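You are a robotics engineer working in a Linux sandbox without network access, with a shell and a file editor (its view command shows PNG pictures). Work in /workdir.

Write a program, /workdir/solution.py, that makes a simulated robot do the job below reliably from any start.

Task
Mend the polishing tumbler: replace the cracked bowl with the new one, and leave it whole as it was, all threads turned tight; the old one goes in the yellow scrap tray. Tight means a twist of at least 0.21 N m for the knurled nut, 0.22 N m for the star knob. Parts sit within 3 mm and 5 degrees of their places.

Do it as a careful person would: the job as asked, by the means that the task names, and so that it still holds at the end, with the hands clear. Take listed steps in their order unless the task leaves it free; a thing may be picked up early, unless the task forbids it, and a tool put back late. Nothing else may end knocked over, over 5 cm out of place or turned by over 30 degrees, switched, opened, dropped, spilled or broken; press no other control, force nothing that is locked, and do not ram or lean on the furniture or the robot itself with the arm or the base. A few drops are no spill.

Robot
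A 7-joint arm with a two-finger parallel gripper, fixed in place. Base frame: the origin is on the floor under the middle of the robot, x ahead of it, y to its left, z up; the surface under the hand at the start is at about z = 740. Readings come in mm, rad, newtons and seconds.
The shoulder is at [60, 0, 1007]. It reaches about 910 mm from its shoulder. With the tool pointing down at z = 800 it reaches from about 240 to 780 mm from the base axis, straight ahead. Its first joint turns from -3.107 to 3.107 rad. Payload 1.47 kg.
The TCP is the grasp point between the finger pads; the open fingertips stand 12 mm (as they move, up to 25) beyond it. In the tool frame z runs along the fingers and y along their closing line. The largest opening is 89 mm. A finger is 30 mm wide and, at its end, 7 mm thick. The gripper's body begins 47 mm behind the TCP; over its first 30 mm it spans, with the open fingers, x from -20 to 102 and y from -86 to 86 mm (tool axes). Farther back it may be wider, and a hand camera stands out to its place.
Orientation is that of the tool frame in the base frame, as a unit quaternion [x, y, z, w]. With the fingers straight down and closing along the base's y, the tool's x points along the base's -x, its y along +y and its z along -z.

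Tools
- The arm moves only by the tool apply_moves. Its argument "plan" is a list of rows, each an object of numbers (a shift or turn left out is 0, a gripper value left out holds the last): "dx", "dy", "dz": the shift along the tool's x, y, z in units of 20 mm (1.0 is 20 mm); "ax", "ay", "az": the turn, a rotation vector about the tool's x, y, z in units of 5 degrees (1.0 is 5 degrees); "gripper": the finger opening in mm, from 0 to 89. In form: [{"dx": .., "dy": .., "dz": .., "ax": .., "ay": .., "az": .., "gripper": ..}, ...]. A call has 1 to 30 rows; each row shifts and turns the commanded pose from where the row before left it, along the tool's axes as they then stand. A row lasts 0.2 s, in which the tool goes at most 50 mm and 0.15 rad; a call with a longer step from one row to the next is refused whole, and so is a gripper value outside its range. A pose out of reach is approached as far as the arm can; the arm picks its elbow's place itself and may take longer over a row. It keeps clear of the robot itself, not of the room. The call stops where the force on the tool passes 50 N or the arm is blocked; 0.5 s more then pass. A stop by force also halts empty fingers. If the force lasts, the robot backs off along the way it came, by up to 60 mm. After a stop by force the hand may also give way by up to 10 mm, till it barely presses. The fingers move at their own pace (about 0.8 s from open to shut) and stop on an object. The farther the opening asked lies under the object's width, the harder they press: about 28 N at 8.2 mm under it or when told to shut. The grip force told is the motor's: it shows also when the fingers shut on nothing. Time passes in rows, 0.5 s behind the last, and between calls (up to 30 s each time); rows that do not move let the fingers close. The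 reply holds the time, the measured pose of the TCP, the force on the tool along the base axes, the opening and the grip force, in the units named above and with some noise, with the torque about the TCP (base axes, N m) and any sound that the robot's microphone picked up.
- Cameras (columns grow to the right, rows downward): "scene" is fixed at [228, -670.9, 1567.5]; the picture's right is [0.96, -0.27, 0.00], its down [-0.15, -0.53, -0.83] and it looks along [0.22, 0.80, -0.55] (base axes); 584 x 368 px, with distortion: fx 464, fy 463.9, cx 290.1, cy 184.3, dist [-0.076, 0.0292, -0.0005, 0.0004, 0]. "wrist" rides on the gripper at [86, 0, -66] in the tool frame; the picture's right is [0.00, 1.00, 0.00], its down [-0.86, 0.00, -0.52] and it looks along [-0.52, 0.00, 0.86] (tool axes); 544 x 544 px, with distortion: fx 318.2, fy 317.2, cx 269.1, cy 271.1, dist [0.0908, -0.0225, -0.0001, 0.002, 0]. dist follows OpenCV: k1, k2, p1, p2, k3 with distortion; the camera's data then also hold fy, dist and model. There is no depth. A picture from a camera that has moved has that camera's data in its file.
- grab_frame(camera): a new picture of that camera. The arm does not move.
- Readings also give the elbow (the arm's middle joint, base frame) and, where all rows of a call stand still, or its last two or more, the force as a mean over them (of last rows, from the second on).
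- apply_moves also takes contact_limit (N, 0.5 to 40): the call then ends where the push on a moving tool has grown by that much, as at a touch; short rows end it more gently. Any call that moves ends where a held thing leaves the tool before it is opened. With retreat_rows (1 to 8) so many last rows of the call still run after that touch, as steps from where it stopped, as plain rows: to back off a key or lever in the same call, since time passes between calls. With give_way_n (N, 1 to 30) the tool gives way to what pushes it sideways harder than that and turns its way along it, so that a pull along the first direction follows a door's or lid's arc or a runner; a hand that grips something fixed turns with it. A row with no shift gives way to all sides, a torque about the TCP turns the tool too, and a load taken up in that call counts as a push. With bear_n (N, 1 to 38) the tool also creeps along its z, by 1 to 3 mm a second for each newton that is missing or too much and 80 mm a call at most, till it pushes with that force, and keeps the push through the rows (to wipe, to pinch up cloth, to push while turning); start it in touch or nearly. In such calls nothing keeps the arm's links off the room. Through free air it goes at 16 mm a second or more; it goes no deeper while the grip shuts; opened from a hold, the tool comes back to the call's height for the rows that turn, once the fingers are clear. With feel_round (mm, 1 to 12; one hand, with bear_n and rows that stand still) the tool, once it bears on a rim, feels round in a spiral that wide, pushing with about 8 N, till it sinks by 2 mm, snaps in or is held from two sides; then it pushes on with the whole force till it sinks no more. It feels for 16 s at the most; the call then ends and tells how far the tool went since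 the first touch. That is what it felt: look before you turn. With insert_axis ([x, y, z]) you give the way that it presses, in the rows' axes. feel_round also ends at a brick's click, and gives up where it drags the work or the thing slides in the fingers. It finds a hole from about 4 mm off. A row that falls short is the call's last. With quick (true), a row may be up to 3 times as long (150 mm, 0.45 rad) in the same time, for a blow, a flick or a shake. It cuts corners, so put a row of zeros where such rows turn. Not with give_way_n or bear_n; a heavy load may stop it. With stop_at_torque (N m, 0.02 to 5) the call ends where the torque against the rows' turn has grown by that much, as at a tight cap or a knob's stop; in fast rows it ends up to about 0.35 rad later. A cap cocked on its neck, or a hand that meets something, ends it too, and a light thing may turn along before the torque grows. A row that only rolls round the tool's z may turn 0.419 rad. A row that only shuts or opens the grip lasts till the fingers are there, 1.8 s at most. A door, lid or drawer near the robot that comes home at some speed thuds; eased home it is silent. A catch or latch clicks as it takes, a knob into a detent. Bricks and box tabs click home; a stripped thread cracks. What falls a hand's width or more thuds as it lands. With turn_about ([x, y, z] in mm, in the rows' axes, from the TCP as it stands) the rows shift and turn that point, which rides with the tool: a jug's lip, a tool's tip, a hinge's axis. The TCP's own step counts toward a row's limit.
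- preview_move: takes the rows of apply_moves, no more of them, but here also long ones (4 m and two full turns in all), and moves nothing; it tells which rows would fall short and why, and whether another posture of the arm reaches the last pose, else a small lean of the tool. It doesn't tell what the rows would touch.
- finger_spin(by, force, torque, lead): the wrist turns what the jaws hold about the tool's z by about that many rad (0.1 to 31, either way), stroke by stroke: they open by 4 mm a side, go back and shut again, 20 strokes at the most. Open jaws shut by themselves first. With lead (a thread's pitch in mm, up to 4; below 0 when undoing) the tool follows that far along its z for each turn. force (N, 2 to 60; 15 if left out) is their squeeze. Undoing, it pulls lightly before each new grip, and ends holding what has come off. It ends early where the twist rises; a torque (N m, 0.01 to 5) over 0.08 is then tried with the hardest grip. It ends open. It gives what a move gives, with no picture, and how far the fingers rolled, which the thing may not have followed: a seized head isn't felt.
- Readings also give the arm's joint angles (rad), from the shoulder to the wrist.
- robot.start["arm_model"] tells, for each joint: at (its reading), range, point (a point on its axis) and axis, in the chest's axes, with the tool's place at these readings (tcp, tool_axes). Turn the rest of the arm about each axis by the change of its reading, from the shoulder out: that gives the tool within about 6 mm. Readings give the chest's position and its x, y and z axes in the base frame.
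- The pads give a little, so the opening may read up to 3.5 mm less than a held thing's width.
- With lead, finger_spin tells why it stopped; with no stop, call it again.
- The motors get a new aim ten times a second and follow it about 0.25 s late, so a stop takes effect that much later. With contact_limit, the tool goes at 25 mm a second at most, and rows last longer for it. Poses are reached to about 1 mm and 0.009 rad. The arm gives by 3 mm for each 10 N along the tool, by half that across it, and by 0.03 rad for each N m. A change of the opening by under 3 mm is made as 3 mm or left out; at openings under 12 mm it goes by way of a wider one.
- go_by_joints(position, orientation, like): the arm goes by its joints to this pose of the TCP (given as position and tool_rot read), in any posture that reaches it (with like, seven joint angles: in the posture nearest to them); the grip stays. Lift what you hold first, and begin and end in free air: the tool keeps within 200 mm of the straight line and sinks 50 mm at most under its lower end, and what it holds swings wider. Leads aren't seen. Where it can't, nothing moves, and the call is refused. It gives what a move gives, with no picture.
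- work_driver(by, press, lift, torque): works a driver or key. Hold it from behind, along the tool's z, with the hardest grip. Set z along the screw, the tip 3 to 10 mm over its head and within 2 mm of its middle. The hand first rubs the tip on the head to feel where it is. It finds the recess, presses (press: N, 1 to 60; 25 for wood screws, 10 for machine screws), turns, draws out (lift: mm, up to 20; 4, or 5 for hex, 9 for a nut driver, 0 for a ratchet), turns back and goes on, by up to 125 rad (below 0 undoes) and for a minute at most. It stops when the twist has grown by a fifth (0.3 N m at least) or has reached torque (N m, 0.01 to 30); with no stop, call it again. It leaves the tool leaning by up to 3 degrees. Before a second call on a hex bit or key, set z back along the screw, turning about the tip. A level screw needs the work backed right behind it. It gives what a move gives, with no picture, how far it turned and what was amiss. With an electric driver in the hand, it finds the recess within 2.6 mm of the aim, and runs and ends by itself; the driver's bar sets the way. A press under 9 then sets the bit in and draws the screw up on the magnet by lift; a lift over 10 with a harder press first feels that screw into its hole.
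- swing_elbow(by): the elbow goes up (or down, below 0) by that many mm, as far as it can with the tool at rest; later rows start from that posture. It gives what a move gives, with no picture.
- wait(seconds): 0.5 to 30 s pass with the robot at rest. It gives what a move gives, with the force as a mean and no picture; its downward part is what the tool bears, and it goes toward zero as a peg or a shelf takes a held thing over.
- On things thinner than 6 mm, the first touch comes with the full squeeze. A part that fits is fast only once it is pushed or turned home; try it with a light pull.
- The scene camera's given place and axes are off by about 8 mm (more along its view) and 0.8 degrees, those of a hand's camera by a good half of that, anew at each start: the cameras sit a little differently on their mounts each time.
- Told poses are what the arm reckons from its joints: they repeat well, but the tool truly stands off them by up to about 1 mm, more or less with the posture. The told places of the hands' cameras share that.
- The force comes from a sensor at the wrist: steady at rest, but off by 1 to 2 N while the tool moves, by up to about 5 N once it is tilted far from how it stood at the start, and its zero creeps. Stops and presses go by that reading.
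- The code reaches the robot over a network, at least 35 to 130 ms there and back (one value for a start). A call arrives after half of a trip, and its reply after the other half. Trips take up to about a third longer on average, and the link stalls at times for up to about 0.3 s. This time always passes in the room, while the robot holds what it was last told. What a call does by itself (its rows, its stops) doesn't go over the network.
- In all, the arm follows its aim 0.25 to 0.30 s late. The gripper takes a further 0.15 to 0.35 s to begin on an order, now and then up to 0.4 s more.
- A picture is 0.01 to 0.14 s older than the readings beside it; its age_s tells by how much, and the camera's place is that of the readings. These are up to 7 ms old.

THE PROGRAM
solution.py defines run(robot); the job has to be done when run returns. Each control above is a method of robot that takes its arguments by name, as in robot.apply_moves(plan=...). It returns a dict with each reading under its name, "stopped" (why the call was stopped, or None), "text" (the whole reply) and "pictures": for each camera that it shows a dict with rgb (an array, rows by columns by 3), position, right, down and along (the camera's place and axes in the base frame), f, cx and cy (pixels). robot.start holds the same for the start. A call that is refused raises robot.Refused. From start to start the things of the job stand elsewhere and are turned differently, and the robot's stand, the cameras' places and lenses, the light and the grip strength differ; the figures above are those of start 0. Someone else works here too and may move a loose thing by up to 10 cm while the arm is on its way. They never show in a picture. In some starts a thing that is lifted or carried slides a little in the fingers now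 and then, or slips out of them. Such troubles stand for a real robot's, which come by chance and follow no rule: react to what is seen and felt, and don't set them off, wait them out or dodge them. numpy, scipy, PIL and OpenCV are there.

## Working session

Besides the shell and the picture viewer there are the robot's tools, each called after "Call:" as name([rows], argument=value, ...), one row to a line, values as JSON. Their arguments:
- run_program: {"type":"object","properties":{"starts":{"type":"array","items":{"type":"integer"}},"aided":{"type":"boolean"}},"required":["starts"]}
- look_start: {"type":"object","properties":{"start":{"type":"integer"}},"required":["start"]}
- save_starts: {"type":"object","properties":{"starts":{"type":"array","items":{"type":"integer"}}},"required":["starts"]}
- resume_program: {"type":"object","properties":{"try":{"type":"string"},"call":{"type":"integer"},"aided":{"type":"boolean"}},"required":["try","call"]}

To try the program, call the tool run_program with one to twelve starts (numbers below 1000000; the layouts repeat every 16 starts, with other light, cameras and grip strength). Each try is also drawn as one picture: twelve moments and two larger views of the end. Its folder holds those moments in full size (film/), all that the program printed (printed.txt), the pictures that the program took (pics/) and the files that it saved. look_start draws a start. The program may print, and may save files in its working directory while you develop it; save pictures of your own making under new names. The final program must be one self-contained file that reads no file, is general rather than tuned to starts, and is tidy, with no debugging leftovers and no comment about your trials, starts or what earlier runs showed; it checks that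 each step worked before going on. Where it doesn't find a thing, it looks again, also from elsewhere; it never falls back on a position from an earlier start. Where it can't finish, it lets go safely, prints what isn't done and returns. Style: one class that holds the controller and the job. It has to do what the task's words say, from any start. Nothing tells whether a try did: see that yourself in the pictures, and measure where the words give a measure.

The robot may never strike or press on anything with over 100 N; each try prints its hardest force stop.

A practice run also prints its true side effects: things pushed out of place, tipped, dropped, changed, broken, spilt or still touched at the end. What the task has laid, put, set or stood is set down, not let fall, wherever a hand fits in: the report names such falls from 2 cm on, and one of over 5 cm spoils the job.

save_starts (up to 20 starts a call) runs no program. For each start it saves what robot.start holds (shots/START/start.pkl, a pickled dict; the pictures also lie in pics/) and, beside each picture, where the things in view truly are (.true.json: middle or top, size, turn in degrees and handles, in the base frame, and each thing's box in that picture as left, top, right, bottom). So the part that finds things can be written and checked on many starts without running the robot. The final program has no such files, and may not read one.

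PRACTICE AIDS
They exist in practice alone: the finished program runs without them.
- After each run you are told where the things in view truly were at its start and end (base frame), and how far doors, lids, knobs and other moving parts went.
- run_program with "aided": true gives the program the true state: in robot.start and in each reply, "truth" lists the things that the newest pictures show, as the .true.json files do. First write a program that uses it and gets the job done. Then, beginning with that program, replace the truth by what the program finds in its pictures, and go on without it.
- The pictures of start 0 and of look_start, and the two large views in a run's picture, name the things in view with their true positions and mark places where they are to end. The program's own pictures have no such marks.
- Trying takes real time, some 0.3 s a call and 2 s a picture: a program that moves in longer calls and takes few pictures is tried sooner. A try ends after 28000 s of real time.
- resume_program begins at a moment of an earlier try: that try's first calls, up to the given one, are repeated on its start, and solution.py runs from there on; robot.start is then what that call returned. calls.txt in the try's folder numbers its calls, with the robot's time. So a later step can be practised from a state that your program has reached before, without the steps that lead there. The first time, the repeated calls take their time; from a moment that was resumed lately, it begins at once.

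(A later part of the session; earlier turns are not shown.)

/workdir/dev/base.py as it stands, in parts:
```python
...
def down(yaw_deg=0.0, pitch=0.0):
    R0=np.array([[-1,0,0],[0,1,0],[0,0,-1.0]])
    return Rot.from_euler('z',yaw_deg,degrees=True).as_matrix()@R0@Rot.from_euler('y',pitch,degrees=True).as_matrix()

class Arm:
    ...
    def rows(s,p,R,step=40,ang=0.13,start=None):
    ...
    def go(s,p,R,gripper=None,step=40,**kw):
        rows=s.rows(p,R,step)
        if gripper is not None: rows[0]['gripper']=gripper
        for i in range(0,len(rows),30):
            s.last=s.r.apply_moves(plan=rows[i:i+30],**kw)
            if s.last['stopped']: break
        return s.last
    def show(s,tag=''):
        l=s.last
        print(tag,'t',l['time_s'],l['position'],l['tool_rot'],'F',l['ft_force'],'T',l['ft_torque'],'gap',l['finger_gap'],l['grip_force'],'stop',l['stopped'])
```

Call:
run_program(starts=[0], aided=true)

```text
start 0: the program ran to its end; ended at 24 s after 20 calls; force stops 0; side effects: none; picture: runs/002_start0/film.png
truly, at the start (base frame, mm): tumbler base middle [509.0, 336.0, 843.0], turned -91.0 degrees; new bowl middle [489.0, 541.0, 775.0], turned -52.0 degrees; tumbler lid middle [509.0, 336.0, 907.0], turned -91.0 degrees; red fibre washer middle [509.0, 336.0, 928.0], turned -91.0 degrees; star knob middle [509.0, 336.0, 941.0], turned -91.0 degrees; cracked bowl middle [509.0, 336.0, 860.0], turned -91.0 degrees; yellow scrap tray top [560.0, 126.0, 744.0], turned 92.0 degrees; ribbed washer rest middle [388.0, 110.0, 746.0], turned -90.0 degrees
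truly, at the end (base frame, mm): tumbler base middle [509.0, 336.0, 843.0], turned -91.0 degrees; new bowl middle [489.0, 541.0, 775.0], turned -52.0 degrees; tumbler lid middle [509.0, 336.0, 907.0], turned -91.0 degrees; red fibre washer middle [509.0, 336.0, 928.0], turned -91.0 degrees; star knob middle [509.0, 336.0, 941.0], turned -91.0 degrees; cracked bowl middle [509.0, 336.0, 860.0], turned -91.0 degrees; yellow scrap tray top [560.0, 126.0, 744.0], turned 92.0 degrees; ribbed washer rest middle [388.0, 110.0, 746.0], turned -90.0 degrees; yellow scrap tray middle [560.0, 126.0, 752.0], turned -88.0 degrees; tumbler leaflet middle [799.0, 307.0, 873.0], turned -86.0 degrees
dict_keys(['stopped', 'text', 'time_s', 'position', 'tool_rot', 'ft_force', 'ft_torque', 'finger_gap', 'grip_force', 'joint angles', 'elbow', 'chest position', 'chest axes', 'truth', 'pictures', 'arm_model'])
a t 1.4 [420.9, 336.2, 1100.2] [-0.001, 1.0, -0.001, -0.002] F [-0.1, 0.3, -0.1] T [-0.04, -0.02, 0.0] gap 88.7 0.0 stop None
time_s: 1.4
position: [420.9, 336.2, 1100.2]
tool_rot: [-0.001, 1.0, -0.001, -0.002]
ft_force: [-0.1, 0.3, -0.1]
ft_torque: [-0.04, -0.02, 0.0]
finger_gap: 88.7
grip_force: 0.0
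joint angles: [0.834, 0.061, -0.089, 1.585, 0.007, 1.497, -2.398]
elbow: [110.8, 49.0, 1296.1]
joints allow a turn about the tool's z of: [5.411, -0.524]
chest position: [-0.0, 0.0, 1007.1]
chest axes: [[1.0, 0.0, 0.0], [0.0, 1.0, 0.0], [0.0, 0.0, 1.0]]
dict_keys(['stopped', 'text', 'time_s', 'position', 'tool_rot', 'ft_force', 'ft_torque', 'finger_gap', 'grip_force', 'joint angles', 'elbow', "joints allow a turn about the tool's z of", 'chest position', 'chest axes', 'truth', 'pictures']) dict_keys([])
b t 4.0 [638.7, 336.0, 1021.6] [-0.001, 0.996, 0.003, 0.089] F [0.0, 0.4, 0.1] T [-0.07, 0.02, -0.01] gap 88.7 0.0 stop None
b t 5.2 [638.8, 335.5, 1020.6] [0.0, 1.0, 0.001, -0.003] F [-0.1, 0.4, -0.5] T [-0.06, -0.02, 0.0] gap 88.7 0.0 stop None
b t 6.8 [507.9, 335.2, 1019.1] [0.0, 1.0, 0.001, -0.001] F [0.1, 0.6, -0.3] T [-0.09, 0.02, 0.0] gap 88.7 0.1 stop None
taken dict_keys(['stopped', 'text', 'taken', 'truth', 'pictures'])
b t 7.8 [509.8, 336.9, 980.2] [-0.001, 1.0, -0.003, -0.001] F [0.1, 0.2, -0.1] T [-0.04, 0.02, 0.0] gap 88.7 0.0 stop None
b t 9.4 [510.3, 335.4, 1019.5] [0.003, 1.0, 0.003, 0.001] F [0.1, 0.1, 0.0] T [-0.02, 0.01, 0.0] gap 88.7 0.0 stop None
b t 11.5 [490.0, 515.4, 1019.5] [0.0, 1.0, 0.001, 0.0] F [-0.1, 0.3, 0.1] T [-0.06, 0.0, 0.0] gap 88.7 0.1 stop None
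b t 12.9 [489.5, 540.4, 880.7] [0.0, 1.0, 0.001, 0.001] F [-0.2, 0.3, 0.5] T [-0.04, -0.03, 0.0] gap 88.7 0.0 stop None
b t 14.6 [487.9, 539.7, 971.8] [0.0, 1.0, -0.001, 0.001] F [0.1, 0.0, 0.2] T [-0.01, 0.03, 0.0] gap 88.7 0.1 stop None
b t 18.6 [389.1, 110.6, 1020.8] [0.0, 1.0, -0.001, 0.002] F [0.2, 0.5, 0.1] T [-0.07, 0.04, 0.0] gap 88.7 0.1 stop None
b t 20.3 [387.0, 109.6, 800.2] [-0.001, 1.0, 0.002, -0.002] F [0.0, 0.3, 0.0] T [-0.04, -0.01, 0.01] gap 88.7 0.0 stop None
b t 24.3 [388.4, 109.8, 799.8] [-0.568, 0.823, -0.001, -0.001] F [-0.1, 0.4, -0.2] T [-0.06, -0.01, 0.0] gap 88.7 0.0 stop None
```

```bash
cd /workdir; ls -R runs | head -60; cat runs/002_start0/calls.txt | cut -c1-400
```

```text
runs:
002_start0

runs/002_start0:
calls.txt
film
film.png
pics
printed.txt
solution.py

runs/002_start0/film:
00_0s.png
01_0s.png
02_5s.png
03_5s.png
04_11s.png
05_11s.png
06_19s.png
07_19s.png
08_24s.png
09_24s.png
10_24s.png
11_24s.png

runs/002_start0/pics:
000_scene.json
000_scene.png
000_wrist.json
000_wrist.png
002_wrist.json
002_wrist.png
004_wrist.json
004_wrist.png
007_wrist.json
007_wrist.png
009_wrist.json
009_wrist.png
011_wrist.json
011_wrist.png
016_wrist.json
016_wrist.png
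021_wrist.json
021_wrist.png
024_wrist.json
024_wrist.png
1 1.4 s apply_moves
2 1.4 s grab_frame
3 4.0 s apply_moves
4 4.0 s grab_frame
5 5.2 s apply_moves
6 5.3 s grab_frame
7 6.8 s apply_moves
8 6.9 s grab_frame
9 7.8 s apply_moves
10 7.9 s grab_frame
11 9.4 s apply_moves
12 11.5 s apply_moves
13 12.9 s apply_moves
14 13.0 s grab_frame
15 14.6 s apply_moves
16 18.6 s apply_moves
17 20.3 s apply_moves
18 20.4 s grab_frame
19 24.3 s apply_moves
20 24.3 s grab_frame
```

View /workdir/runs/002_start0/film.png

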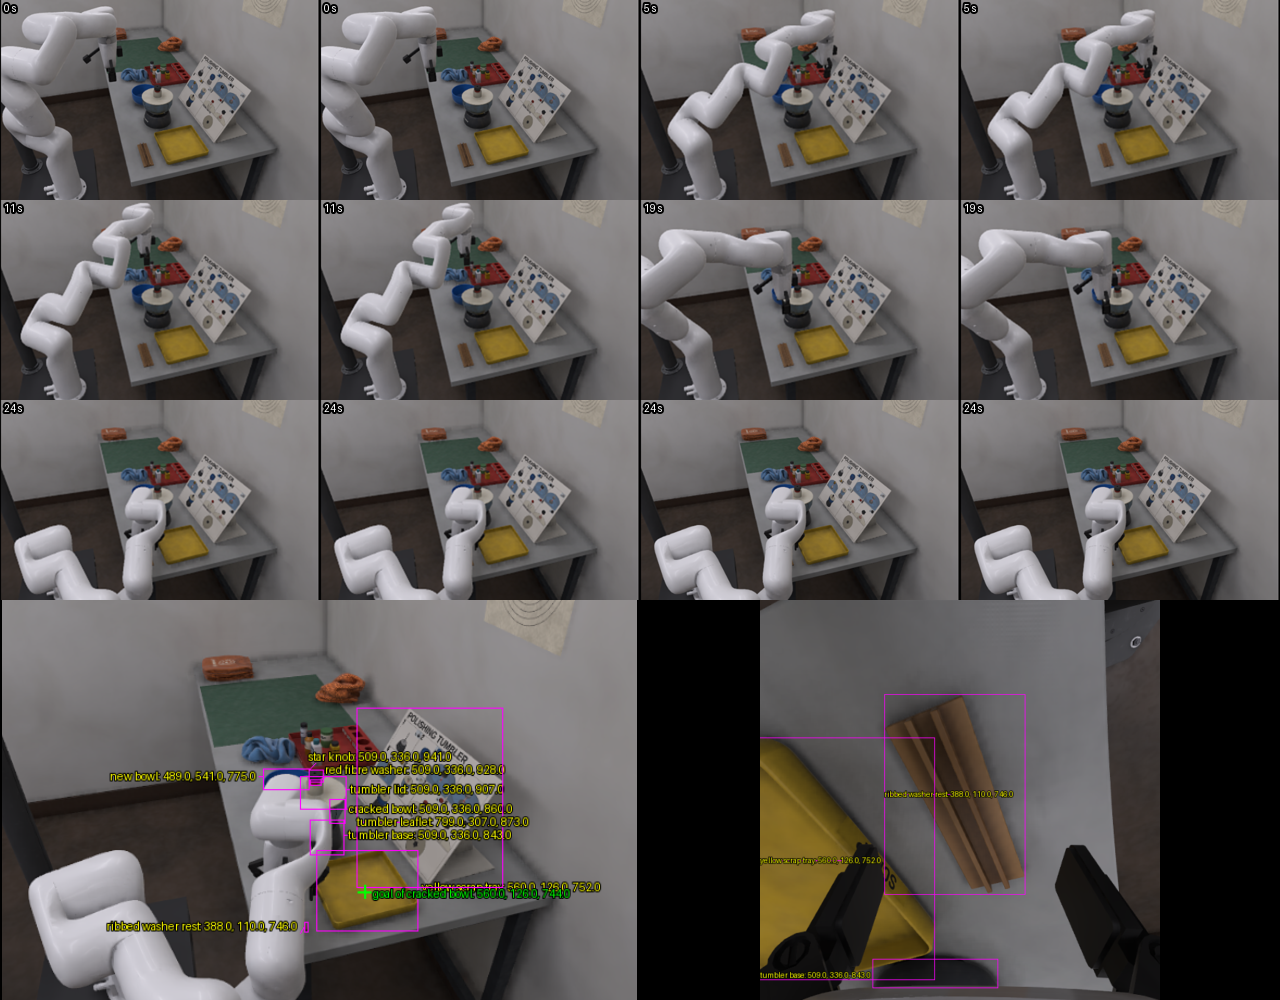

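```bash
cd /workdir; python3 -c "
import cv2, numpy as np
P='runs/002_start0/pics/'
im=cv2.imread(P+'007_wrist.png'); im=cv2.rotate(im,cv2.ROTATE_180); cv2.imwrite('pics/a.png',cv2.resize(im,None,fx=2.5,fy=2.5,interpolation=cv2.INTER_CUBIC))
ims=[cv2.imread(P+f'{n}_wrist.png') for n in ('002','004','009','011','016','021')]
cv2.imwrite('pics/b.png',np.vstack([np.hstack(ims[:3]),np.hstack(ims[3:])]))
"
python3 -c "
import pickle
for i in range(16):
    s=pickle.load(open(f'/workdir/shots/{i}/start.pkl','rb'))
    print(i,s['arm_model']['point'][0],s['arm_model']['axis'][0],s['joint angles'],s['pictures']['wrist']['f'],s['pictures']['wrist']['dist'], s['pictures']['scene']['rgb'].shape,s['pictures']['wrist']['rgb'].shape)
"
```

```text
0 [60.0, 0.0, 0.0] [0.0, 0.0, 1.0] [0.927, -0.29, 0.007, 2.066, 0.002, 1.367, -2.211] 318.2 [ 0.0908 -0.0225 -0.0001  0.002   0.    ] (368, 584, 3) (544, 544, 3)
1 [60.0, 0.0, 0.0] [0.0, 0.0, 1.0] [1.21, -0.291, 0.005, 2.009, 0.0, 1.429, -1.927] 318.2 [ 0.0908 -0.0225 -0.0001  0.002   0.    ] (368, 584, 3) (544, 544, 3)
2 [60.0, 0.0, 0.0] [0.0, 0.0, 1.0] [1.307, 0.049, 0.007, 1.688, 0.0, 1.403, -1.827] 318.2 [ 0.0908 -0.0225 -0.0001  0.002   0.    ] (368, 584, 3) (544, 544, 3)
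3 [60.0, 0.0, 0.0] [0.0, 0.0, 1.0] [0.784, -0.162, -0.012, 1.676, -0.002, 1.628, -2.37] 318.2 [ 0.0908 -0.0225 -0.0001  0.002   0.    ] (368, 584, 3) (544, 544, 3)
4 [60.0, 0.0, 0.0] [0.0, 0.0, 1.0] [-1.67, -0.976, 0.853, 2.068, 0.693, 1.782, 2.215] 318.2 [ 0.0908 -0.0225 -0.0001  0.002   0.    ] (368, 584, 3) (544, 544, 3)
5 [60.0, 0.0, 0.0] [0.0, 0.0, 1.0] [1.457, -0.337, 0.007, 2.0, 0.002, 1.475, -1.679] 318.2 [ 0.0908 -0.0225 -0.0001  0.002   0.    ] (368, 584, 3) (544, 544, 3)
6 [60.0, 0.0, 0.0] [0.0, 0.0, 1.0] [1.11, -0.564, -0.428, 2.005, -0.225, 1.656, -2.419] 318.2 [ 0.0908 -0.0225 -0.0001  0.002   0.    ] (368, 584, 3) (544, 544, 3)
7 [60.0, 0.0, 0.0] [0.0, 0.0, 1.0] [0.716, -0.183, -0.019, 1.733, -0.003, 1.59, -2.442] 318.2 [ 0.0908 -0.0225 -0.0001  0.002   0.    ] (368, 584, 3) (544, 544, 3)
8 [60.0, 0.0, 0.0] [0.0, 0.0, 1.0] [1.196, -0.602, -0.579, 2.03, -0.316, 1.628, -2.461] 318.2 [ 0.0908 -0.0225 -0.0001  0.002   0.    ] (368, 584, 3) (544, 544, 3)
9 [60.0, 0.0, 0.0] [0.0, 0.0, 1.0] [-1.581, -0.887, 0.859, 1.951, 0.649, 1.808, 2.37] 318.2 [ 0.0908 -0.0225 -0.0001  0.002   0.    ] (368, 584, 3) (544, 544, 3)
10 [60.0, 0.0, 0.0] [0.0, 0.0, 1.0] [1.201, -0.668, -0.648, 2.215, -0.384, 1.496, -2.445] 318.2 [ 0.0908 -0.0225 -0.0001  0.002   0.    ] (368, 584, 3) (544, 544, 3)
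11 [60.0, 0.0, 0.0] [0.0, 0.0, 1.0] [1.752, -0.227, 0.009, 1.887, 0.002, 1.482, -1.382] 318.2 [ 0.0908 -0.0225 -0.0001  0.002   0.    ] (368, 584, 3) (544, 544, 3)
12 [60.0, 0.0, 0.0] [0.0, 0.0, 1.0] [1.203, -0.173, 0.009, 1.962, 0.0, 1.353, -1.93] 318.2 [ 0.0908 -0.0225 -0.0001  0.002   0.    ] (368, 584, 3) (544, 544, 3)
13 [60.0, 0.0, 0.0] [0.0, 0.0, 1.0] [0.953, 0.007, 0.028, 1.763, 0.0, 1.374, -2.162] 318.2 [ 0.0908 -0.0225 -0.0001  0.002   0.    ] (368, 584, 3) (544, 544, 3)
14 [60.0, 0.0, 0.0] [0.0, 0.0, 1.0] [0.726, -0.328, 0.002, 1.803, 0.0, 1.665, -2.417] 318.2 [ 0.0908 -0.0225 -0.0001  0.002   0.    ] (368, 584, 3) (544, 544, 3)
15 [60.0, 0.0, 0.0] [0.0, 0.0, 1.0] [1.398, 0.098, 0.01, 1.44, -0.002, 1.604, -1.733] 318.2 [ 0.0908 -0.0225 -0.0001  0.002   0.    ] (368, 584, 3) (544, 544, 3)
```

View /workdir/pics/a.png

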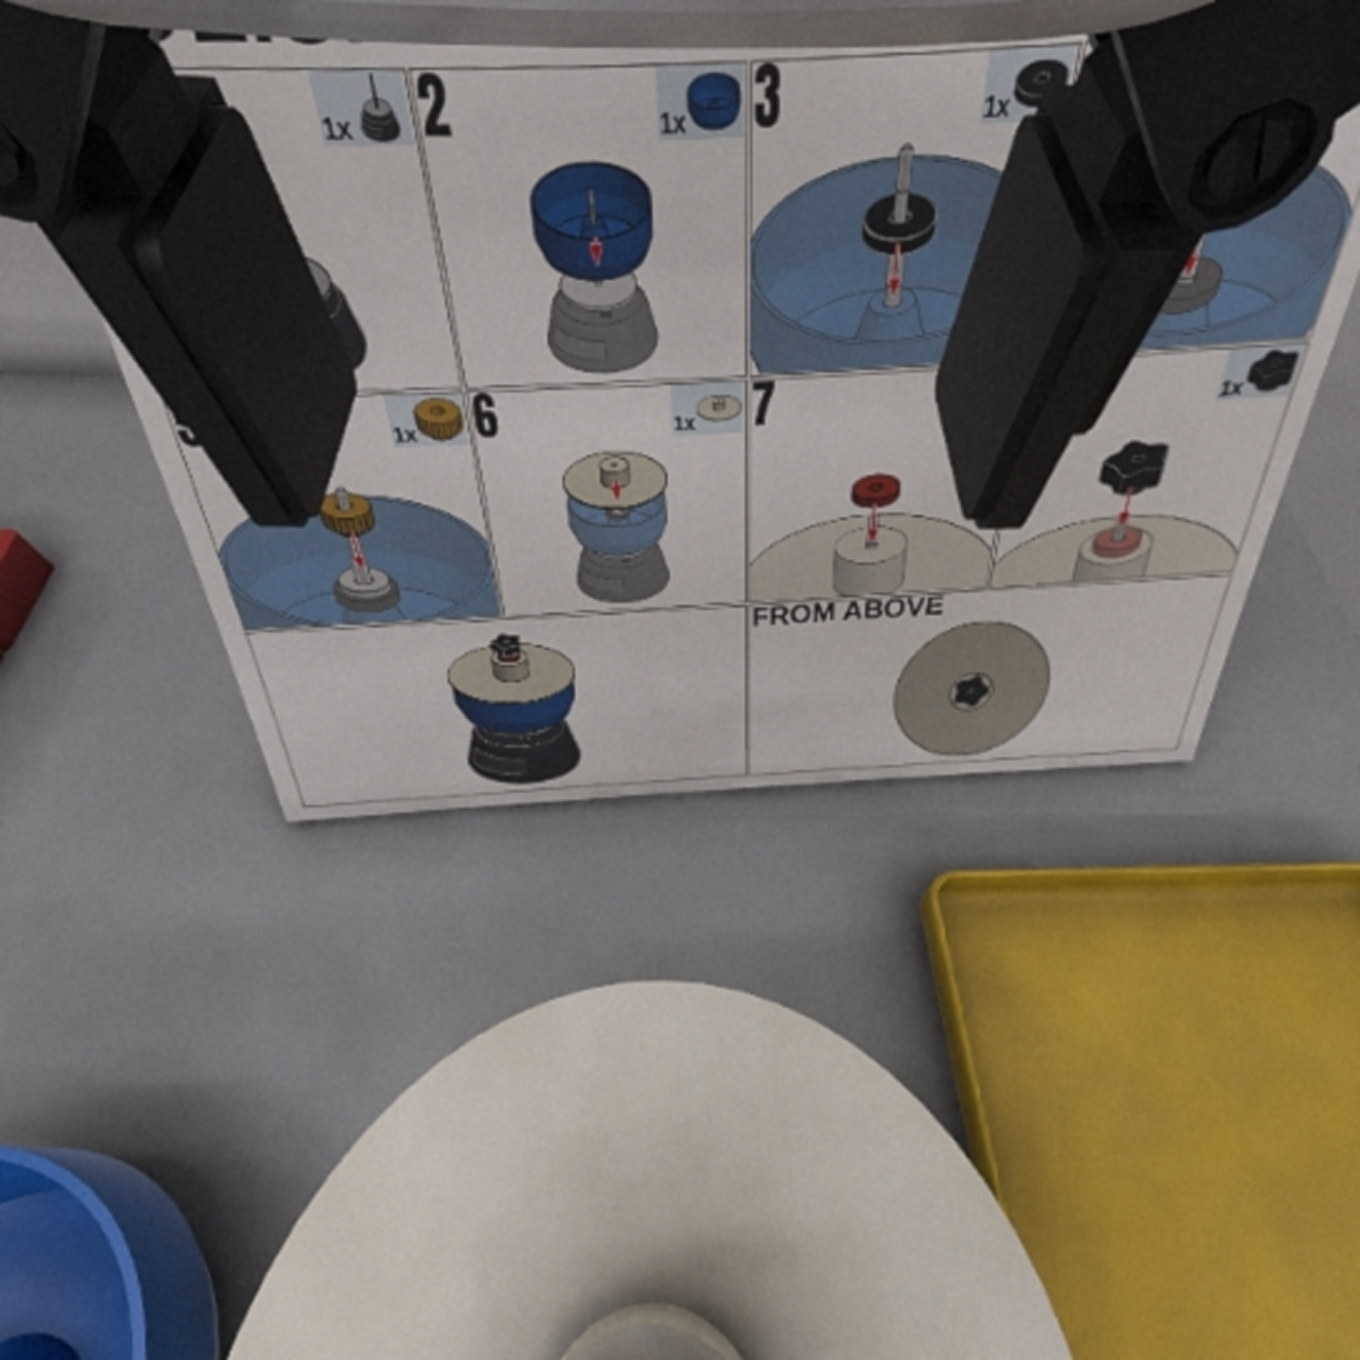

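View /workdir/pics/b.png

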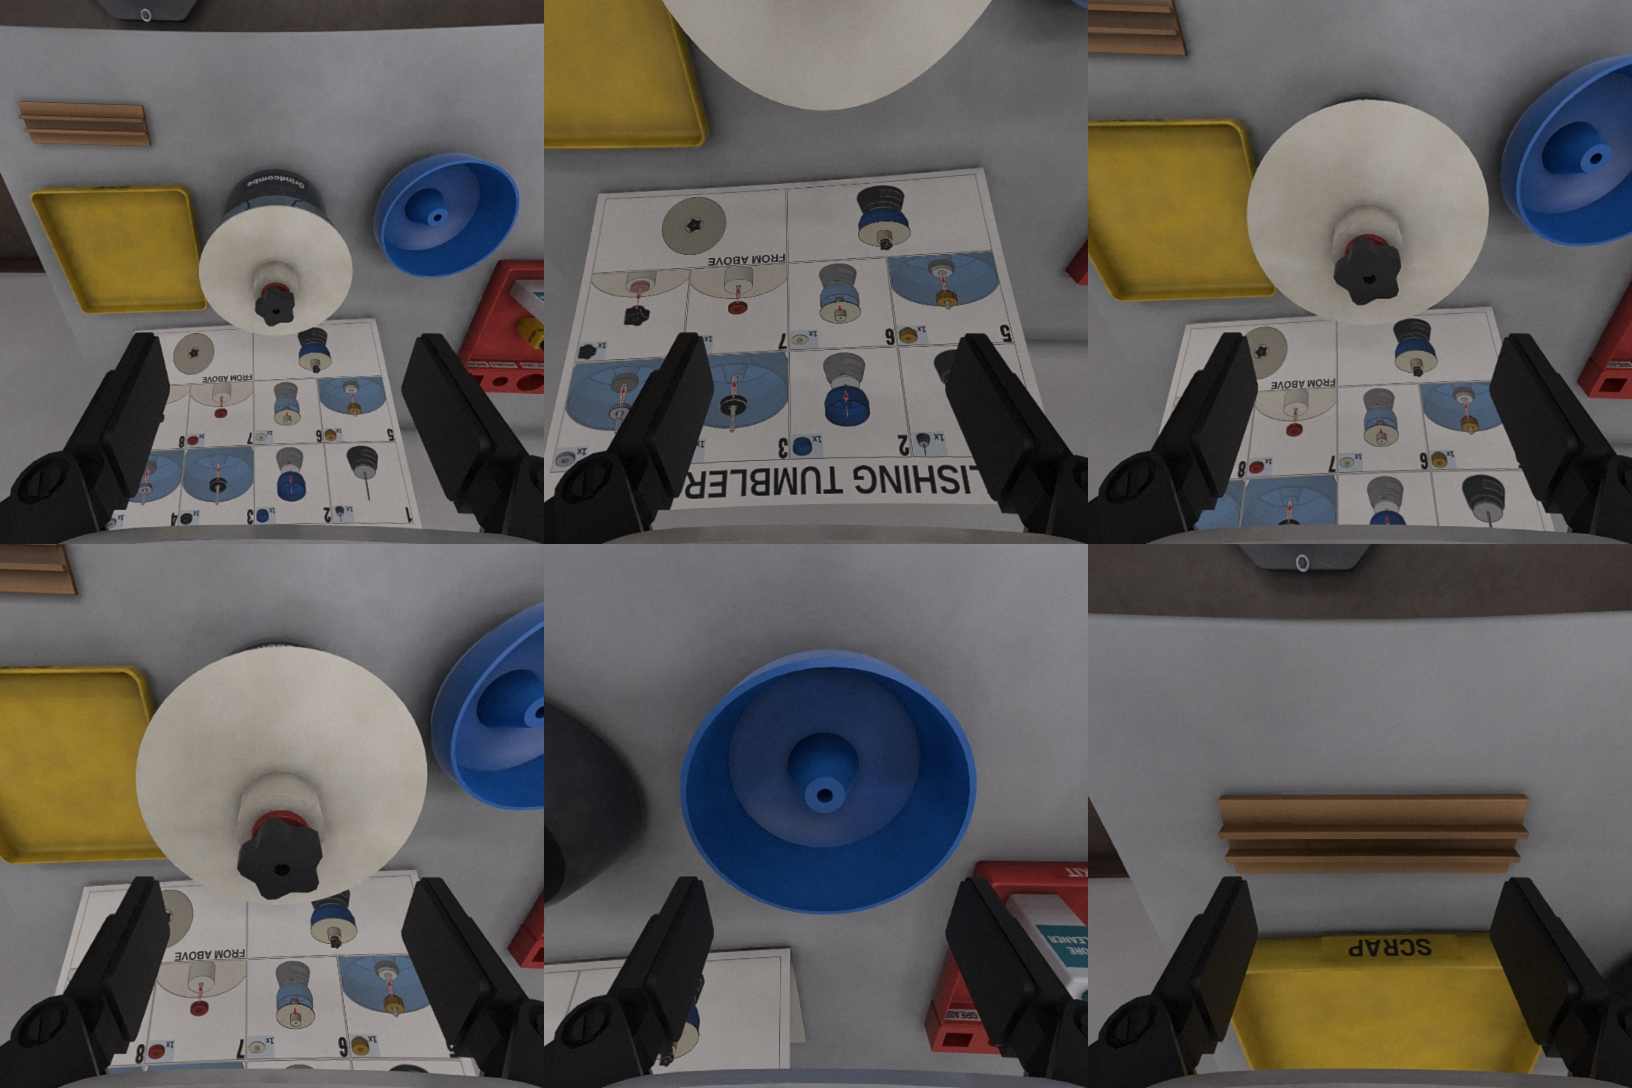

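```bash
cd /workdir; cat > dev/kin.py <<'EOF'
import numpy as np, pickle
from scipy.spatial.transform import Rotation as Rot
from scipy.optimize import least_squares
S=pickle.load(open('/workdir/shots/0/start.pkl','rb')); M=S['arm_model']
def fk(q):
    p=np.array(M['tcp'],float); R=np.array(M['tool_axes'],float).T
    for i in range(6,-1,-1):
        a=np.array(M['axis'][i]); a/=np.linalg.norm(a); c=np.array(M['point'][i])
        Q=Rot.from_rotvec(a*(q[i]-M['at'][i])).as_matrix()
        p=c+Q@(p-c); R=Q@R
    return p+np.array([0,0,1007.0]),R
if __name__=='__main__':
    P=np.array(M['point']); 
    sh=P[1]; el=P[3]; w5=P[5]; w7=P[6]; tcp=np.array(M['tcp'])
    print('upper',np.linalg.norm(el-sh),'fore',np.linalg.norm(w5-el),'w5->tcp',tcp-w5, np.linalg.norm((tcp-w5)[:2]))
    L=np.linalg.norm(el-sh)+np.linalg.norm(w5-el); print(L)
    for tilt in (0,5,10,15,20,30,45):
        t=np.radians(tilt); out=[]
        for z in (750,800,850,900,950,1000,1020,1050,1100):
            # tool points outward by tilt
            dr=76*np.cos(t)+247*np.sin(t); dz=-247*np.cos(t)+76*np.sin(t)
            h=z-dz-1007
            out.append(int(np.sqrt(L**2-h**2)+dr))
        print(tilt,out)
EOF
python3 dev/kin.py
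cat dev/base.py > solution.py; cat >> solution.py <<'EOF'
def run(robot):
    a=Arm(robot)
    def mv(**row):
        a.last=robot.apply_moves(plan=[row]); a.show(str(row))
    a.go([509,336,1020],down(-60)); a.show('a')
    for i in range(2):
        a.last=robot.wait(seconds=0.5); a.show('wait')
    for i in range(4): mv(dx=0.0)
    for i in range(4): mv(dx=0.01)
    for i in range(4): mv(dz=0.01)
    for i in range(3): mv(dz=0.5)
    for i in range(3): mv(dz=-0.5)
    for i in range(4):
        a.go([509,336,1000],down(-60)); a.show('corr')
    for i in range(2):
        a.last=robot.wait(seconds=0.5); a.show('wait')
    for g in (60,40,20,10,0,89):
        mv(gripper=g); print(a.last['text'].split('chest')[0][-200:]) if g==60 else None
        if g in (40,0): robot.grab_frame(camera='wrist')
    print(robot.preview_move(plan=a.rows([481,738,1000],down(-60),step=400,ang=1))['text'])
    print(robot.preview_move(plan=a.rows([481,538,900],down(-60),step=400,ang=1)))
    a.go([489,600,1020],down(-60)); a.show('far'); print(a.last['text'])
    a.go([489,660,900],down(-60)); a.show('far'); print(a.last['text'])
EOF
```

```text
upper 297.6531034610592 fore 351.1564608547022 w5->tcp [  45.2   60.8 -246.9] 75.76067581535949
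648.8095643157613
0 [724, 723, 718, 709, 696, 678, 670, 656, 628]
5 [745, 745, 740, 732, 719, 702, 694, 681, 654]
10 [765, 766, 762, 754, 743, 727, 719, 706, 680]
15 [785, 786, 783, 776, 765, 750, 743, 730, 706]
20 [802, 804, 802, 797, 787, 773, 766, 754, 731]
30 [833, 837, 837, 834, 827, 815, 810, 800, 779]
45 [862, 871, 876, 877, 874, 867, 863, 856, 840]
```

Call:
run_program(starts=[0], aided=true)

```text
start 0: the program ran to its end; ended at 34 s after 39 calls; force stops 0; side effects: none; picture: runs/003_start0/film.png
truly, at the start (base frame, mm): tumbler base middle [509.0, 336.0, 843.0], turned -91.0 degrees; new bowl middle [489.0, 541.0, 775.0], turned -52.0 degrees; tumbler lid middle [509.0, 336.0, 907.0], turned -91.0 degrees; red fibre washer middle [509.0, 336.0, 928.0], turned -91.0 degrees; star knob middle [509.0, 336.0, 941.0], turned -91.0 degrees; cracked bowl middle [509.0, 336.0, 860.0], turned -91.0 degrees; yellow scrap tray top [560.0, 126.0, 744.0], turned 92.0 degrees; ribbed washer rest middle [388.0, 110.0, 746.0], turned -90.0 degrees
truly, at the end (base frame, mm): tumbler base middle [509.0, 336.0, 843.0], turned -91.0 degrees; new bowl middle [489.0, 541.0, 775.0], turned -52.0 degrees; tumbler lid middle [509.0, 336.0, 907.0], turned -91.0 degrees; red fibre washer middle [509.0, 336.0, 928.0], turned -91.0 degrees; star knob middle [509.0, 336.0, 941.0], turned -91.0 degrees; cracked bowl middle [509.0, 336.0, 860.0], turned -91.0 degrees; yellow scrap tray top [560.0, 126.0, 744.0], turned 92.0 degrees; bore cleaner bottle middle [622.0, 724.0, 790.0], turned -90.0 degrees; small oil bottle middle [620.0, 800.0, 785.0], turned -90.0 degrees; grease pot middle [696.0, 756.0, 772.0], turned -90.0 degrees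; blue cloth middle [487.0, 838.0, 759.0], its own corners [[423.0, 887.0, 741.0], [401.0, 827.0, 756.0], [556.0, 774.0, 741.0], [539.0, 951.0, 741.0]], 24% lying open; tumbler leaflet middle [799.0, 307.0, 873.0], turned -86.0 degrees; brush tube middle [622.0, 884.0, 783.0], turned -90.0 degrees
t_top_z': [740.0, 810.0]}, {'name': 'tumbler lid', 'centre': [509.0, 336.0, 907.0], 'size': [156.0, 156.0, 36.0], 'yaw': -91.0, 'tilt': 0, 'foot_top_z': [889.0, 925.0]}, {'name': 'red fibre washer', 'centre': [509.0, 336.0, 928.0], 'size': [28.0, 28.0, 6.0], 'yaw': -91.0, 'tilt': 0, 'foot_top_z': [925.0, 931.0]}, {'name': 'star knob', 'centre': [509.0, 336.0, 941.0], 'size': [38.0, 38.0, 20.0], 'yaw': -91.0, 'tilt': 0, 'foot_top_z': [931.0, 951.0]}, {'name': 'cracked bowl', 'centre': [509.0, 336.0, 860.0], 'size': [151.0, 151.0, 70.0], 'yaw': -91.0, 'tilt': 0, 'foot_top_z': [825.0, 895.0]}, {'name': 'yellow scrap tray', 'top': [560.0, 126.0, 744.0], 'size': [190.0, 190.0], 'yaw': 92.0}, {'name': 'tumbler leaflet', 'centre': [799.0, 307.0, 873.0], 'size': [420.0, 193.0, 265.0], 'yaw': -86.0, 'tilt': 0, 'foot_top_z': [740.0, 1005.0]}, {'name': 'yellow scrap tray', 'centre': [560.0, 126.0, 752.0], 'size': [200.0, 200.0, 25.0], 'yaw': -88.0, 'tilt': 0, 'foot_top_z': [740.0, 765.0]}, {'name': 'ribbed washer rest', 'centre': [388.0, 110.0, 746.0], 'size': [140.0, 44.0, 13.0], 'yaw': -90.0, 'tilt': 0, 'foot_top_z': [740.0, 753.0]}], 'pictures': {}}
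far t 33.5 [496.0, 514.7, 1013.1] [0.5, 0.866, 0.002, 0.001] F [-0.2, 0.0, 0.1] T [0.01, -0.02, 0.01] gap 88.7 0.0 stop None
time_s: 33.5
position: [496.0, 514.7, 1013.1]
tool_rot: [0.5, 0.866, 0.002, 0.001]
ft_force: [-0.2, 0.0, 0.1]
ft_torque: [0.01, -0.02, 0.01]
finger_gap: 88.7
grip_force: 0.0
joint angles: [0.881, 0.976, -0.056, 0.435, 0.045, 1.73, -1.236]
elbow: [235.0, 208.0, 1128.1]
out of reach, approached as far as the arm can: row 5 (row 5: the arm is stretched; short by 10.0 mm and 0.0 rad)
joints allow a turn about the tool's z of: [4.363, -1.92]
chest position: [-0.0, 0.0, 1007.1]
chest axes: [[1.0, 0.0001, 0.0], [-0.0001, 1.0, 0.0], [0.0, 0.0, 1.0]]
far t 34.3 [494.4, 517.2, 1010.1] [0.5, 0.866, 0.002, 0.001] F [0.0, 0.5, -0.2] T [-0.06, 0.01, 0.01] gap 88.7 0.1 stop None
time_s: 34.3
position: [494.4, 517.2, 1010.1]
tool_rot: [0.5, 0.866, 0.002, 0.001]
ft_force: [0.0, 0.5, -0.2]
ft_torque: [-0.06, 0.01, 0.01]
finger_gap: 88.7
grip_force: 0.1
joint angles: [0.887, 0.967, -0.054, 0.459, 0.045, 1.714, -1.232]
elbow: [234.2, 207.9, 1130.0]
out of reach, approached as far as the arm can: row 1 (row 1: the arm is stretched; short by 33.0 mm and 0.0 rad)
joints allow a turn about the tool's z of: [4.363, -1.92]
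chest position: [-0.0, 0.0, 1007.1]
chest axes: [[1.0, 0.0, 0.0], [0.0, 1.0, 0.0], [0.0, 0.0, 1.0]]
```

```bash
cd /workdir; cut -c1-260 runs/003_start0/printed.txt | head -60; python3 -c "
import cv2, numpy as np, glob
f=sorted(glob.glob('runs/003_start0/pics/*wrist.png'))[1:]
cv2.imwrite('pics/b.png',np.hstack([cv2.imread(x) for x in f]))
"
```

```text
a t 2.5 [509.7, 336.1, 1019.5] [0.5, 0.866, -0.001, 0.0] F [0.0, 0.1, -0.2] T [-0.01, 0.0, 0.0] gap 88.7 0.0 stop None
wait t 3.6 [509.3, 336.3, 1019.9] [0.498, 0.867, -0.001, 0.001] F [0.0, 0.3, 0.1] T [-0.05, 0.0, 0.0] gap 88.7 0.0 stop None
wait t 4.6 [509.3, 336.3, 1019.9] [0.498, 0.867, -0.001, 0.001] F [0.1, 0.2, 0.0] T [-0.03, 0.02, 0.01] gap 88.7 0.0 stop None
{'dx': 0.0} t 5.4 [509.3, 336.4, 1019.9] [0.498, 0.867, -0.001, 0.001] F [0.1, 0.3, -0.1] T [-0.04, 0.01, 0.0] gap 88.7 0.1 stop None
{'dx': 0.0} t 6.2 [509.3, 336.3, 1019.9] [0.498, 0.867, -0.001, 0.001] F [0.2, 0.2, 0.0] T [-0.03, 0.03, 0.0] gap 88.7 0.1 stop None
{'dx': 0.0} t 7.0 [509.3, 336.4, 1019.9] [0.498, 0.867, -0.001, 0.001] F [0.2, 0.2, 0.0] T [-0.04, 0.03, 0.0] gap 88.7 0.0 stop None
{'dx': 0.0} t 7.7 [509.3, 336.3, 1019.9] [0.498, 0.867, -0.001, 0.001] F [0.2, 0.0, 0.0] T [-0.01, 0.04, 0.0] gap 88.7 0.1 stop None
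{'dx': 0.01} t 8.5 [509.3, 336.4, 1019.9] [0.498, 0.867, -0.001, 0.001] F [0.1, 0.2, 0.0] T [-0.03, 0.01, 0.0] gap 88.7 0.0 stop None
{'dx': 0.01} t 9.3 [509.3, 336.4, 1019.9] [0.498, 0.867, -0.001, 0.001] F [0.1, 0.1, 0.2] T [-0.02, 0.03, 0.01] gap 88.7 0.1 stop None
{'dx': 0.01} t 10.1 [509.3, 336.4, 1019.9] [0.498, 0.867, -0.001, 0.001] F [0.2, 0.1, 0.0] T [-0.01, 0.04, 0.0] gap 88.7 0.1 stop None
{'dx': 0.01} t 10.9 [509.3, 336.4, 1019.9] [0.498, 0.867, -0.001, 0.001] F [0.1, 0.3, -0.2] T [-0.05, 0.02, 0.0] gap 88.7 0.1 stop None
{'dz': 0.01} t 11.6 [509.3, 336.4, 1019.9] [0.498, 0.867, -0.001, 0.001] F [0.0, 0.4, -0.1] T [-0.07, 0.0, 0.0] gap 88.7 0.1 stop None
{'dz': 0.01} t 12.4 [509.3, 336.4, 1019.9] [0.498, 0.867, -0.001, 0.001] F [0.1, 0.4, 0.0] T [-0.06, 0.01, 0.0] gap 88.7 0.1 stop None
{'dz': 0.01} t 13.2 [509.3, 336.3, 1019.9] [0.498, 0.867, -0.001, 0.001] F [0.1, 0.3, -0.2] T [-0.06, 0.02, 0.0] gap 88.7 0.0 stop None
{'dz': 0.01} t 14.0 [509.3, 336.4, 1019.9] [0.498, 0.867, -0.001, 0.001] F [0.2, 0.2, -0.1] T [-0.04, 0.04, 0.0] gap 88.7 0.0 stop None
{'dz': 0.5} t 14.8 [508.3, 336.8, 1009.7] [0.498, 0.867, -0.001, 0.002] F [0.2, 0.5, 0.1] T [-0.07, 0.04, 0.0] gap 88.7 0.0 stop None
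{'dz': 0.5} t 15.5 [508.2, 336.9, 999.7] [0.498, 0.867, -0.001, 0.001] F [-0.1, 0.2, 0.0] T [-0.03, -0.01, 0.01] gap 88.7 0.0 stop None
{'dz': 0.5} t 16.3 [508.3, 337.0, 989.3] [0.498, 0.867, -0.001, 0.001] F [0.1, 0.4, 0.1] T [-0.06, 0.02, 0.01] gap 88.7 0.1 stop None
{'dz': -0.5} t 17.1 [508.5, 337.2, 999.1] [0.498, 0.867, -0.001, 0.001] F [0.1, 0.1, 0.1] T [-0.02, 0.02, 0.01] gap 88.7 0.0 stop None
{'dz': -0.5} t 17.9 [508.9, 337.0, 1009.4] [0.498, 0.867, -0.001, 0.002] F [0.3, 0.3, -0.2] T [-0.05, 0.04, 0.0] gap 88.7 0.1 stop None
{'dz': -0.5} t 18.7 [508.7, 336.7, 1019.2] [0.499, 0.866, -0.001, 0.001] F [-0.2, 0.1, 0.0] T [-0.02, -0.02, 0.0] gap 88.7 0.0 stop None
corr t 19.4 [509.2, 336.5, 1001.1] [0.501, 0.866, 0.001, -0.002] F [0.0, 0.5, 0.4] T [-0.07, 0.0, 0.02] gap 88.7 0.0 stop None
corr t 20.2 [508.8, 335.4, 999.4] [0.5, 0.866, 0.001, -0.002] F [0.0, 0.2, 0.0] T [-0.03, 0.0, 0.01] gap 88.7 0.1 stop None
corr t 21.0 [509.0, 336.7, 999.5] [0.5, 0.866, -0.002, 0.003] F [0.3, 0.3, 0.0] T [-0.04, 0.05, 0.01] gap 88.7 0.0 stop None
corr t 21.8 [508.6, 335.5, 1000.5] [0.501, 0.866, 0.001, -0.002] F [-0.4, 0.4, 0.3] T [-0.06, -0.05, 0.01] gap 88.7 0.0 stop None
wait t 22.8 [508.5, 335.7, 1000.5] [0.5, 0.866, 0.001, -0.002] F [-0.1, 0.5, 0.1] T [-0.06, -0.01, 0.01] gap 88.7 0.0 stop None
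wait t 23.9 [508.5, 335.7, 1000.5] [0.5, 0.866, 0.001, -0.002] F [-0.1, 0.4, 0.3] T [-0.06, -0.02, 0.01] gap 88.7 0.1 stop None
{'gripper': 60} t 25.0 [508.5, 335.7, 1000.5] [0.5, 0.866, 0.001, -0.002] F [-0.1, 0.4, 0.2] T [-0.06, -0.01, 0.01] gap 59.8 0.2 stop None
 -0.01, 0.01]
finger_gap: 59.8
grip_force: 0.2
joint angles: [0.721, 0.29, -0.096, 1.578, 0.035, 1.274, -1.475]
elbow: [164.1, 85.0, 1273.2]
joints allow a turn about the tool's z of: [4.712, -1.571]

{'gripper': 40} t 26.2 [508.5, 335.7, 1000.5] [0.5, 0.866, 0.001, -0.002] F [0.1, 0.2, 0.2] T [-0.02, 0.02, 0.01] gap 40.1 0.0 stop None
{'gripper': 20} t 27.4 [508.5, 335.7, 1000.5] [0.5, 0.866, 0.001, -0.002] F [-0.1, 0.3, 0.1] T [-0.05, -0.01, 0.01] gap 20.1 0.0 stop None
{'gripper': 10} t 28.6 [508.5, 335.7, 1000.5] [0.5, 0.866, 0.001, -0.002] F [0.1, 0.2, 0.2] T [-0.02, 0.01, 0.01] gap 9.9 0.1 stop None
{'gripper': 0} t 29.8 [508.5, 335.7, 1000.5] [0.5, 0.866, 0.001, -0.002] F [-0.2, 0.4, 0.2] T [-0.05, -0.02, 0.01] gap 0.0 23.1 stop None
{'gripper': 89} t 31.6 [508.5, 335.7, 1000.5] [0.5, 0.866, 0.001, -0.002] F [-0.2, 0.4, 0.1] T [-0.06, -0.03, 0.01] gap 88.7 0.2 stop None
would fall short: row 1, 2 (row 1: the arm is stretched; short by 15.0 mm and 0.0 rad; no clear posture reaches the last pose from here)
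{'stopped': None, 'text': 'every row is in reach', 'every row is in reach': '', 'truth': [{'name': 'tumbler base', 'centre': [509.0, 336.0, 843.0], 'size': [148.0, 148.0, 206.0], 'yaw': -91.0, 'tilt': 0, 'foot_top_z': [740.0, 946.0]}, {'name': 'new bowl', 'cen
far t 33.5 [496.0, 514.7, 1013.1] [0.5, 0.866, 0.002, 0.001] F [-0.2, 0.0, 0.1] T [0.01, -0.02, 0.01] gap 88.7 0.0 stop None
time_s: 33.5
position: [496.0, 514.7, 1013.1]
tool_rot: [0.5, 0.866, 0.002, 0.001]
ft_force: [-0.2, 0.0, 0.1]
ft_torque: [0.01, -0.02, 0.01]
finger_gap: 88.7
grip_force: 0.0
joint angles: [0.881, 0.976, -0.056, 0.435, 0.045, 1.73, -1.236]
elbow: [235.0, 208.0, 1128.1]
out of reach, approached as far as the arm can: row 5 (row 5: the arm is stretched; short by 10.0 mm and 0.0 rad)
joints allow a turn about the tool's z of: [4.363, -1.92]
chest position: [-0.0, 0.0, 1007.1]
chest axes: [[1.0, 0.0001, 0.0], [-0.0001, 1.0, 0.0], [0.0, 0.0, 1.0]]
far t 34.3 [494.4, 517.2, 1010.1] [0.5, 0.866, 0.002, 0.001] F [0.0, 0.5, -0.2] T [-0.06, 0.01, 0.01] gap 88.7 0.1 stop None
time_s: 34.3
position: [494.4, 517.2, 1010.1]
tool_rot: [0.5, 0.866, 0.002, 0.001]
```

View /workdir/pics/b.png

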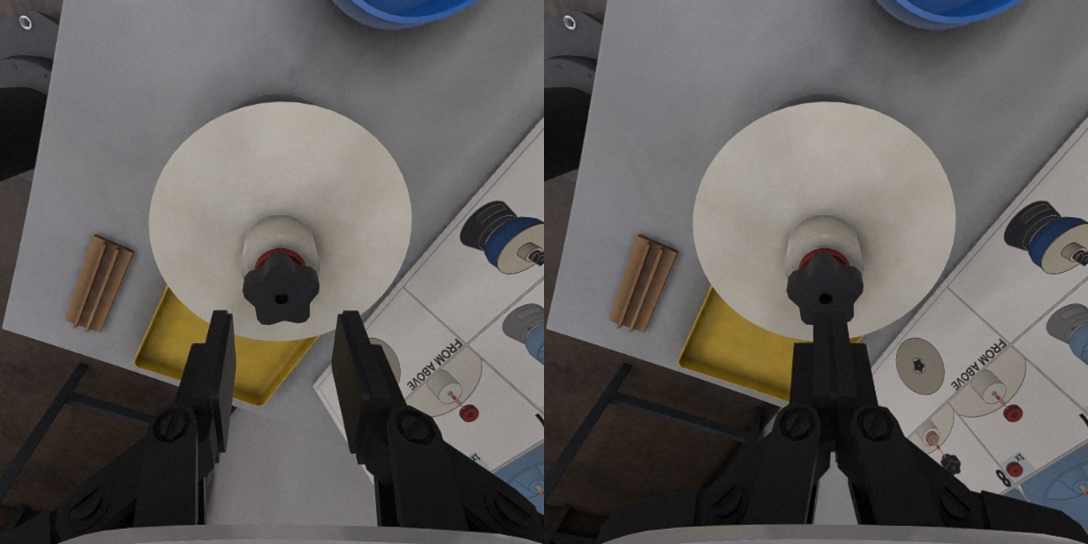

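```bash
cd /workdir; cat > dev/base.py <<'EOF'
import numpy as np, cv2, json
from scipy.spatial.transform import Rotation as Rot

def down(yaw_deg=0.0, pitch=0.0):
    R0=np.array([[-1,0,0],[0,1,0],[0,0,-1.0]])
    return Rot.from_euler('z',yaw_deg,degrees=True).as_matrix()@R0@Rot.from_euler('y',pitch,degrees=True).as_matrix()
def tip(g): return 12+np.sqrt(55**2-(g/2-8.9)**2)-42.04
SKIP=('time_s','position','tool_rot','ft_','finger_gap','grip_force','joint angles','elbow','chest','joints allow')
class Arm:
    def __init__(s,robot):
        s.r=robot; s.last=robot.start
        s.sync()
    def sync(s):
        s.p,s.R=s.pose()
    def pose(s):
        return np.array(s.last['position'],float), Rot.from_quat(s.last['tool_rot']).as_matrix()
    def rows(s,p,R,step=40,ang=0.13):
        p0,R0=s.p,s.R
        p=np.array(p,float)
        rv=Rot.from_matrix(R0.T@R).as_rotvec()
        n=int(max(1,np.ceil(np.linalg.norm(p-p0)/step),np.ceil(np.linalg.norm(rv)/ang)))
        rows=[]; Rc=R0
        for i in range(n):
            d=Rc.T@(p-p0)/n/20; a=np.degrees(rv/n)/5
            rows.append(dict(dx=d[0],dy=d[1],dz=d[2],ax=a[0],ay=a[1],az=a[2]))
            Rc=Rc@Rot.from_rotvec(rv/n).as_matrix()
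        return [{k:float(v) for k,v in r.items()} for r in rows]
    def go(s,p,R=None,gripper=None,step=40,tag='go',**kw):
        R=s.R if R is None else R
        rows=s.rows(p,R,step)
        if gripper is not None: rows[0]['gripper']=gripper
        s.p,s.R=np.array(p,float),R
        for i in range(0,len(rows),30):
            s.last=s.r.apply_moves(plan=rows[i:i+30],**kw)
            if s.last['stopped']: break
        s.show(tag)
        if s.last['stopped'] or np.linalg.norm(s.pose()[0]-s.p)>4: s.sync()
        return s.last
    def do(s,name,sync=True,**kw):
        s.last=getattr(s.r,name)(**kw); s.show(name)
        if sync: s.sync()
        return s.last
    def grip(s,g):
        s.last=s.r.apply_moves(plan=[dict(gripper=g)]); s.show('grip')
    def pic(s,cam='wrist',names=()):
        r=s.r.grab_frame(camera=cam)
        for t in r.get('truth',[]):
            if any(n in t['name'] for n in names): print('   T',t['name'],t.get('centre'),t.get('size'),t.get('foot_top_z'),'yaw',t.get('yaw'),'tilt',t.get('tilt'))
        return r
    def show(s,tag=''):
        l=s.last; p,R=s.pose()
        print(tag,l['time_s'],l['position'],'err',np.round(p-s.p,1),np.round(np.degrees(Rot.from_matrix(R@s.R.T).as_rotvec()),1),'F',l['ft_force'],'T',l['ft_torque'],'g',l['finger_gap'],l['grip_force'],'j7',l['joint angles'][6],l['stopped'] or '',
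              *['\n      '+x for x in l['text'].split('\n') if not x.startswith(SKIP)])
EOF
cat dev/base.py > solution.py; cat >> solution.py <<'EOF'
def run(robot):
    a=Arm(robot)
    Y=down(-140)
    a.go([509,336,1020],Y)
    for i in range(3):
        a.go([400,200,1050],down(-100))
        a.go([509,336,1020],Y)
        a.go([509,336,1000],Y)
    a.go([509,336,957.5],Y,gripper=55)
    a.pic()
    a.grip(30)
    a.pic()
    for i in range(4):
        r=a.do('finger_spin',by=-31,force=25,lead=-1.25)
        a.pic(names=['knob'])
        if r['finger_gap']<38.5 and r['grip_force']>5: break
EOF
```

```text
(no output)
```

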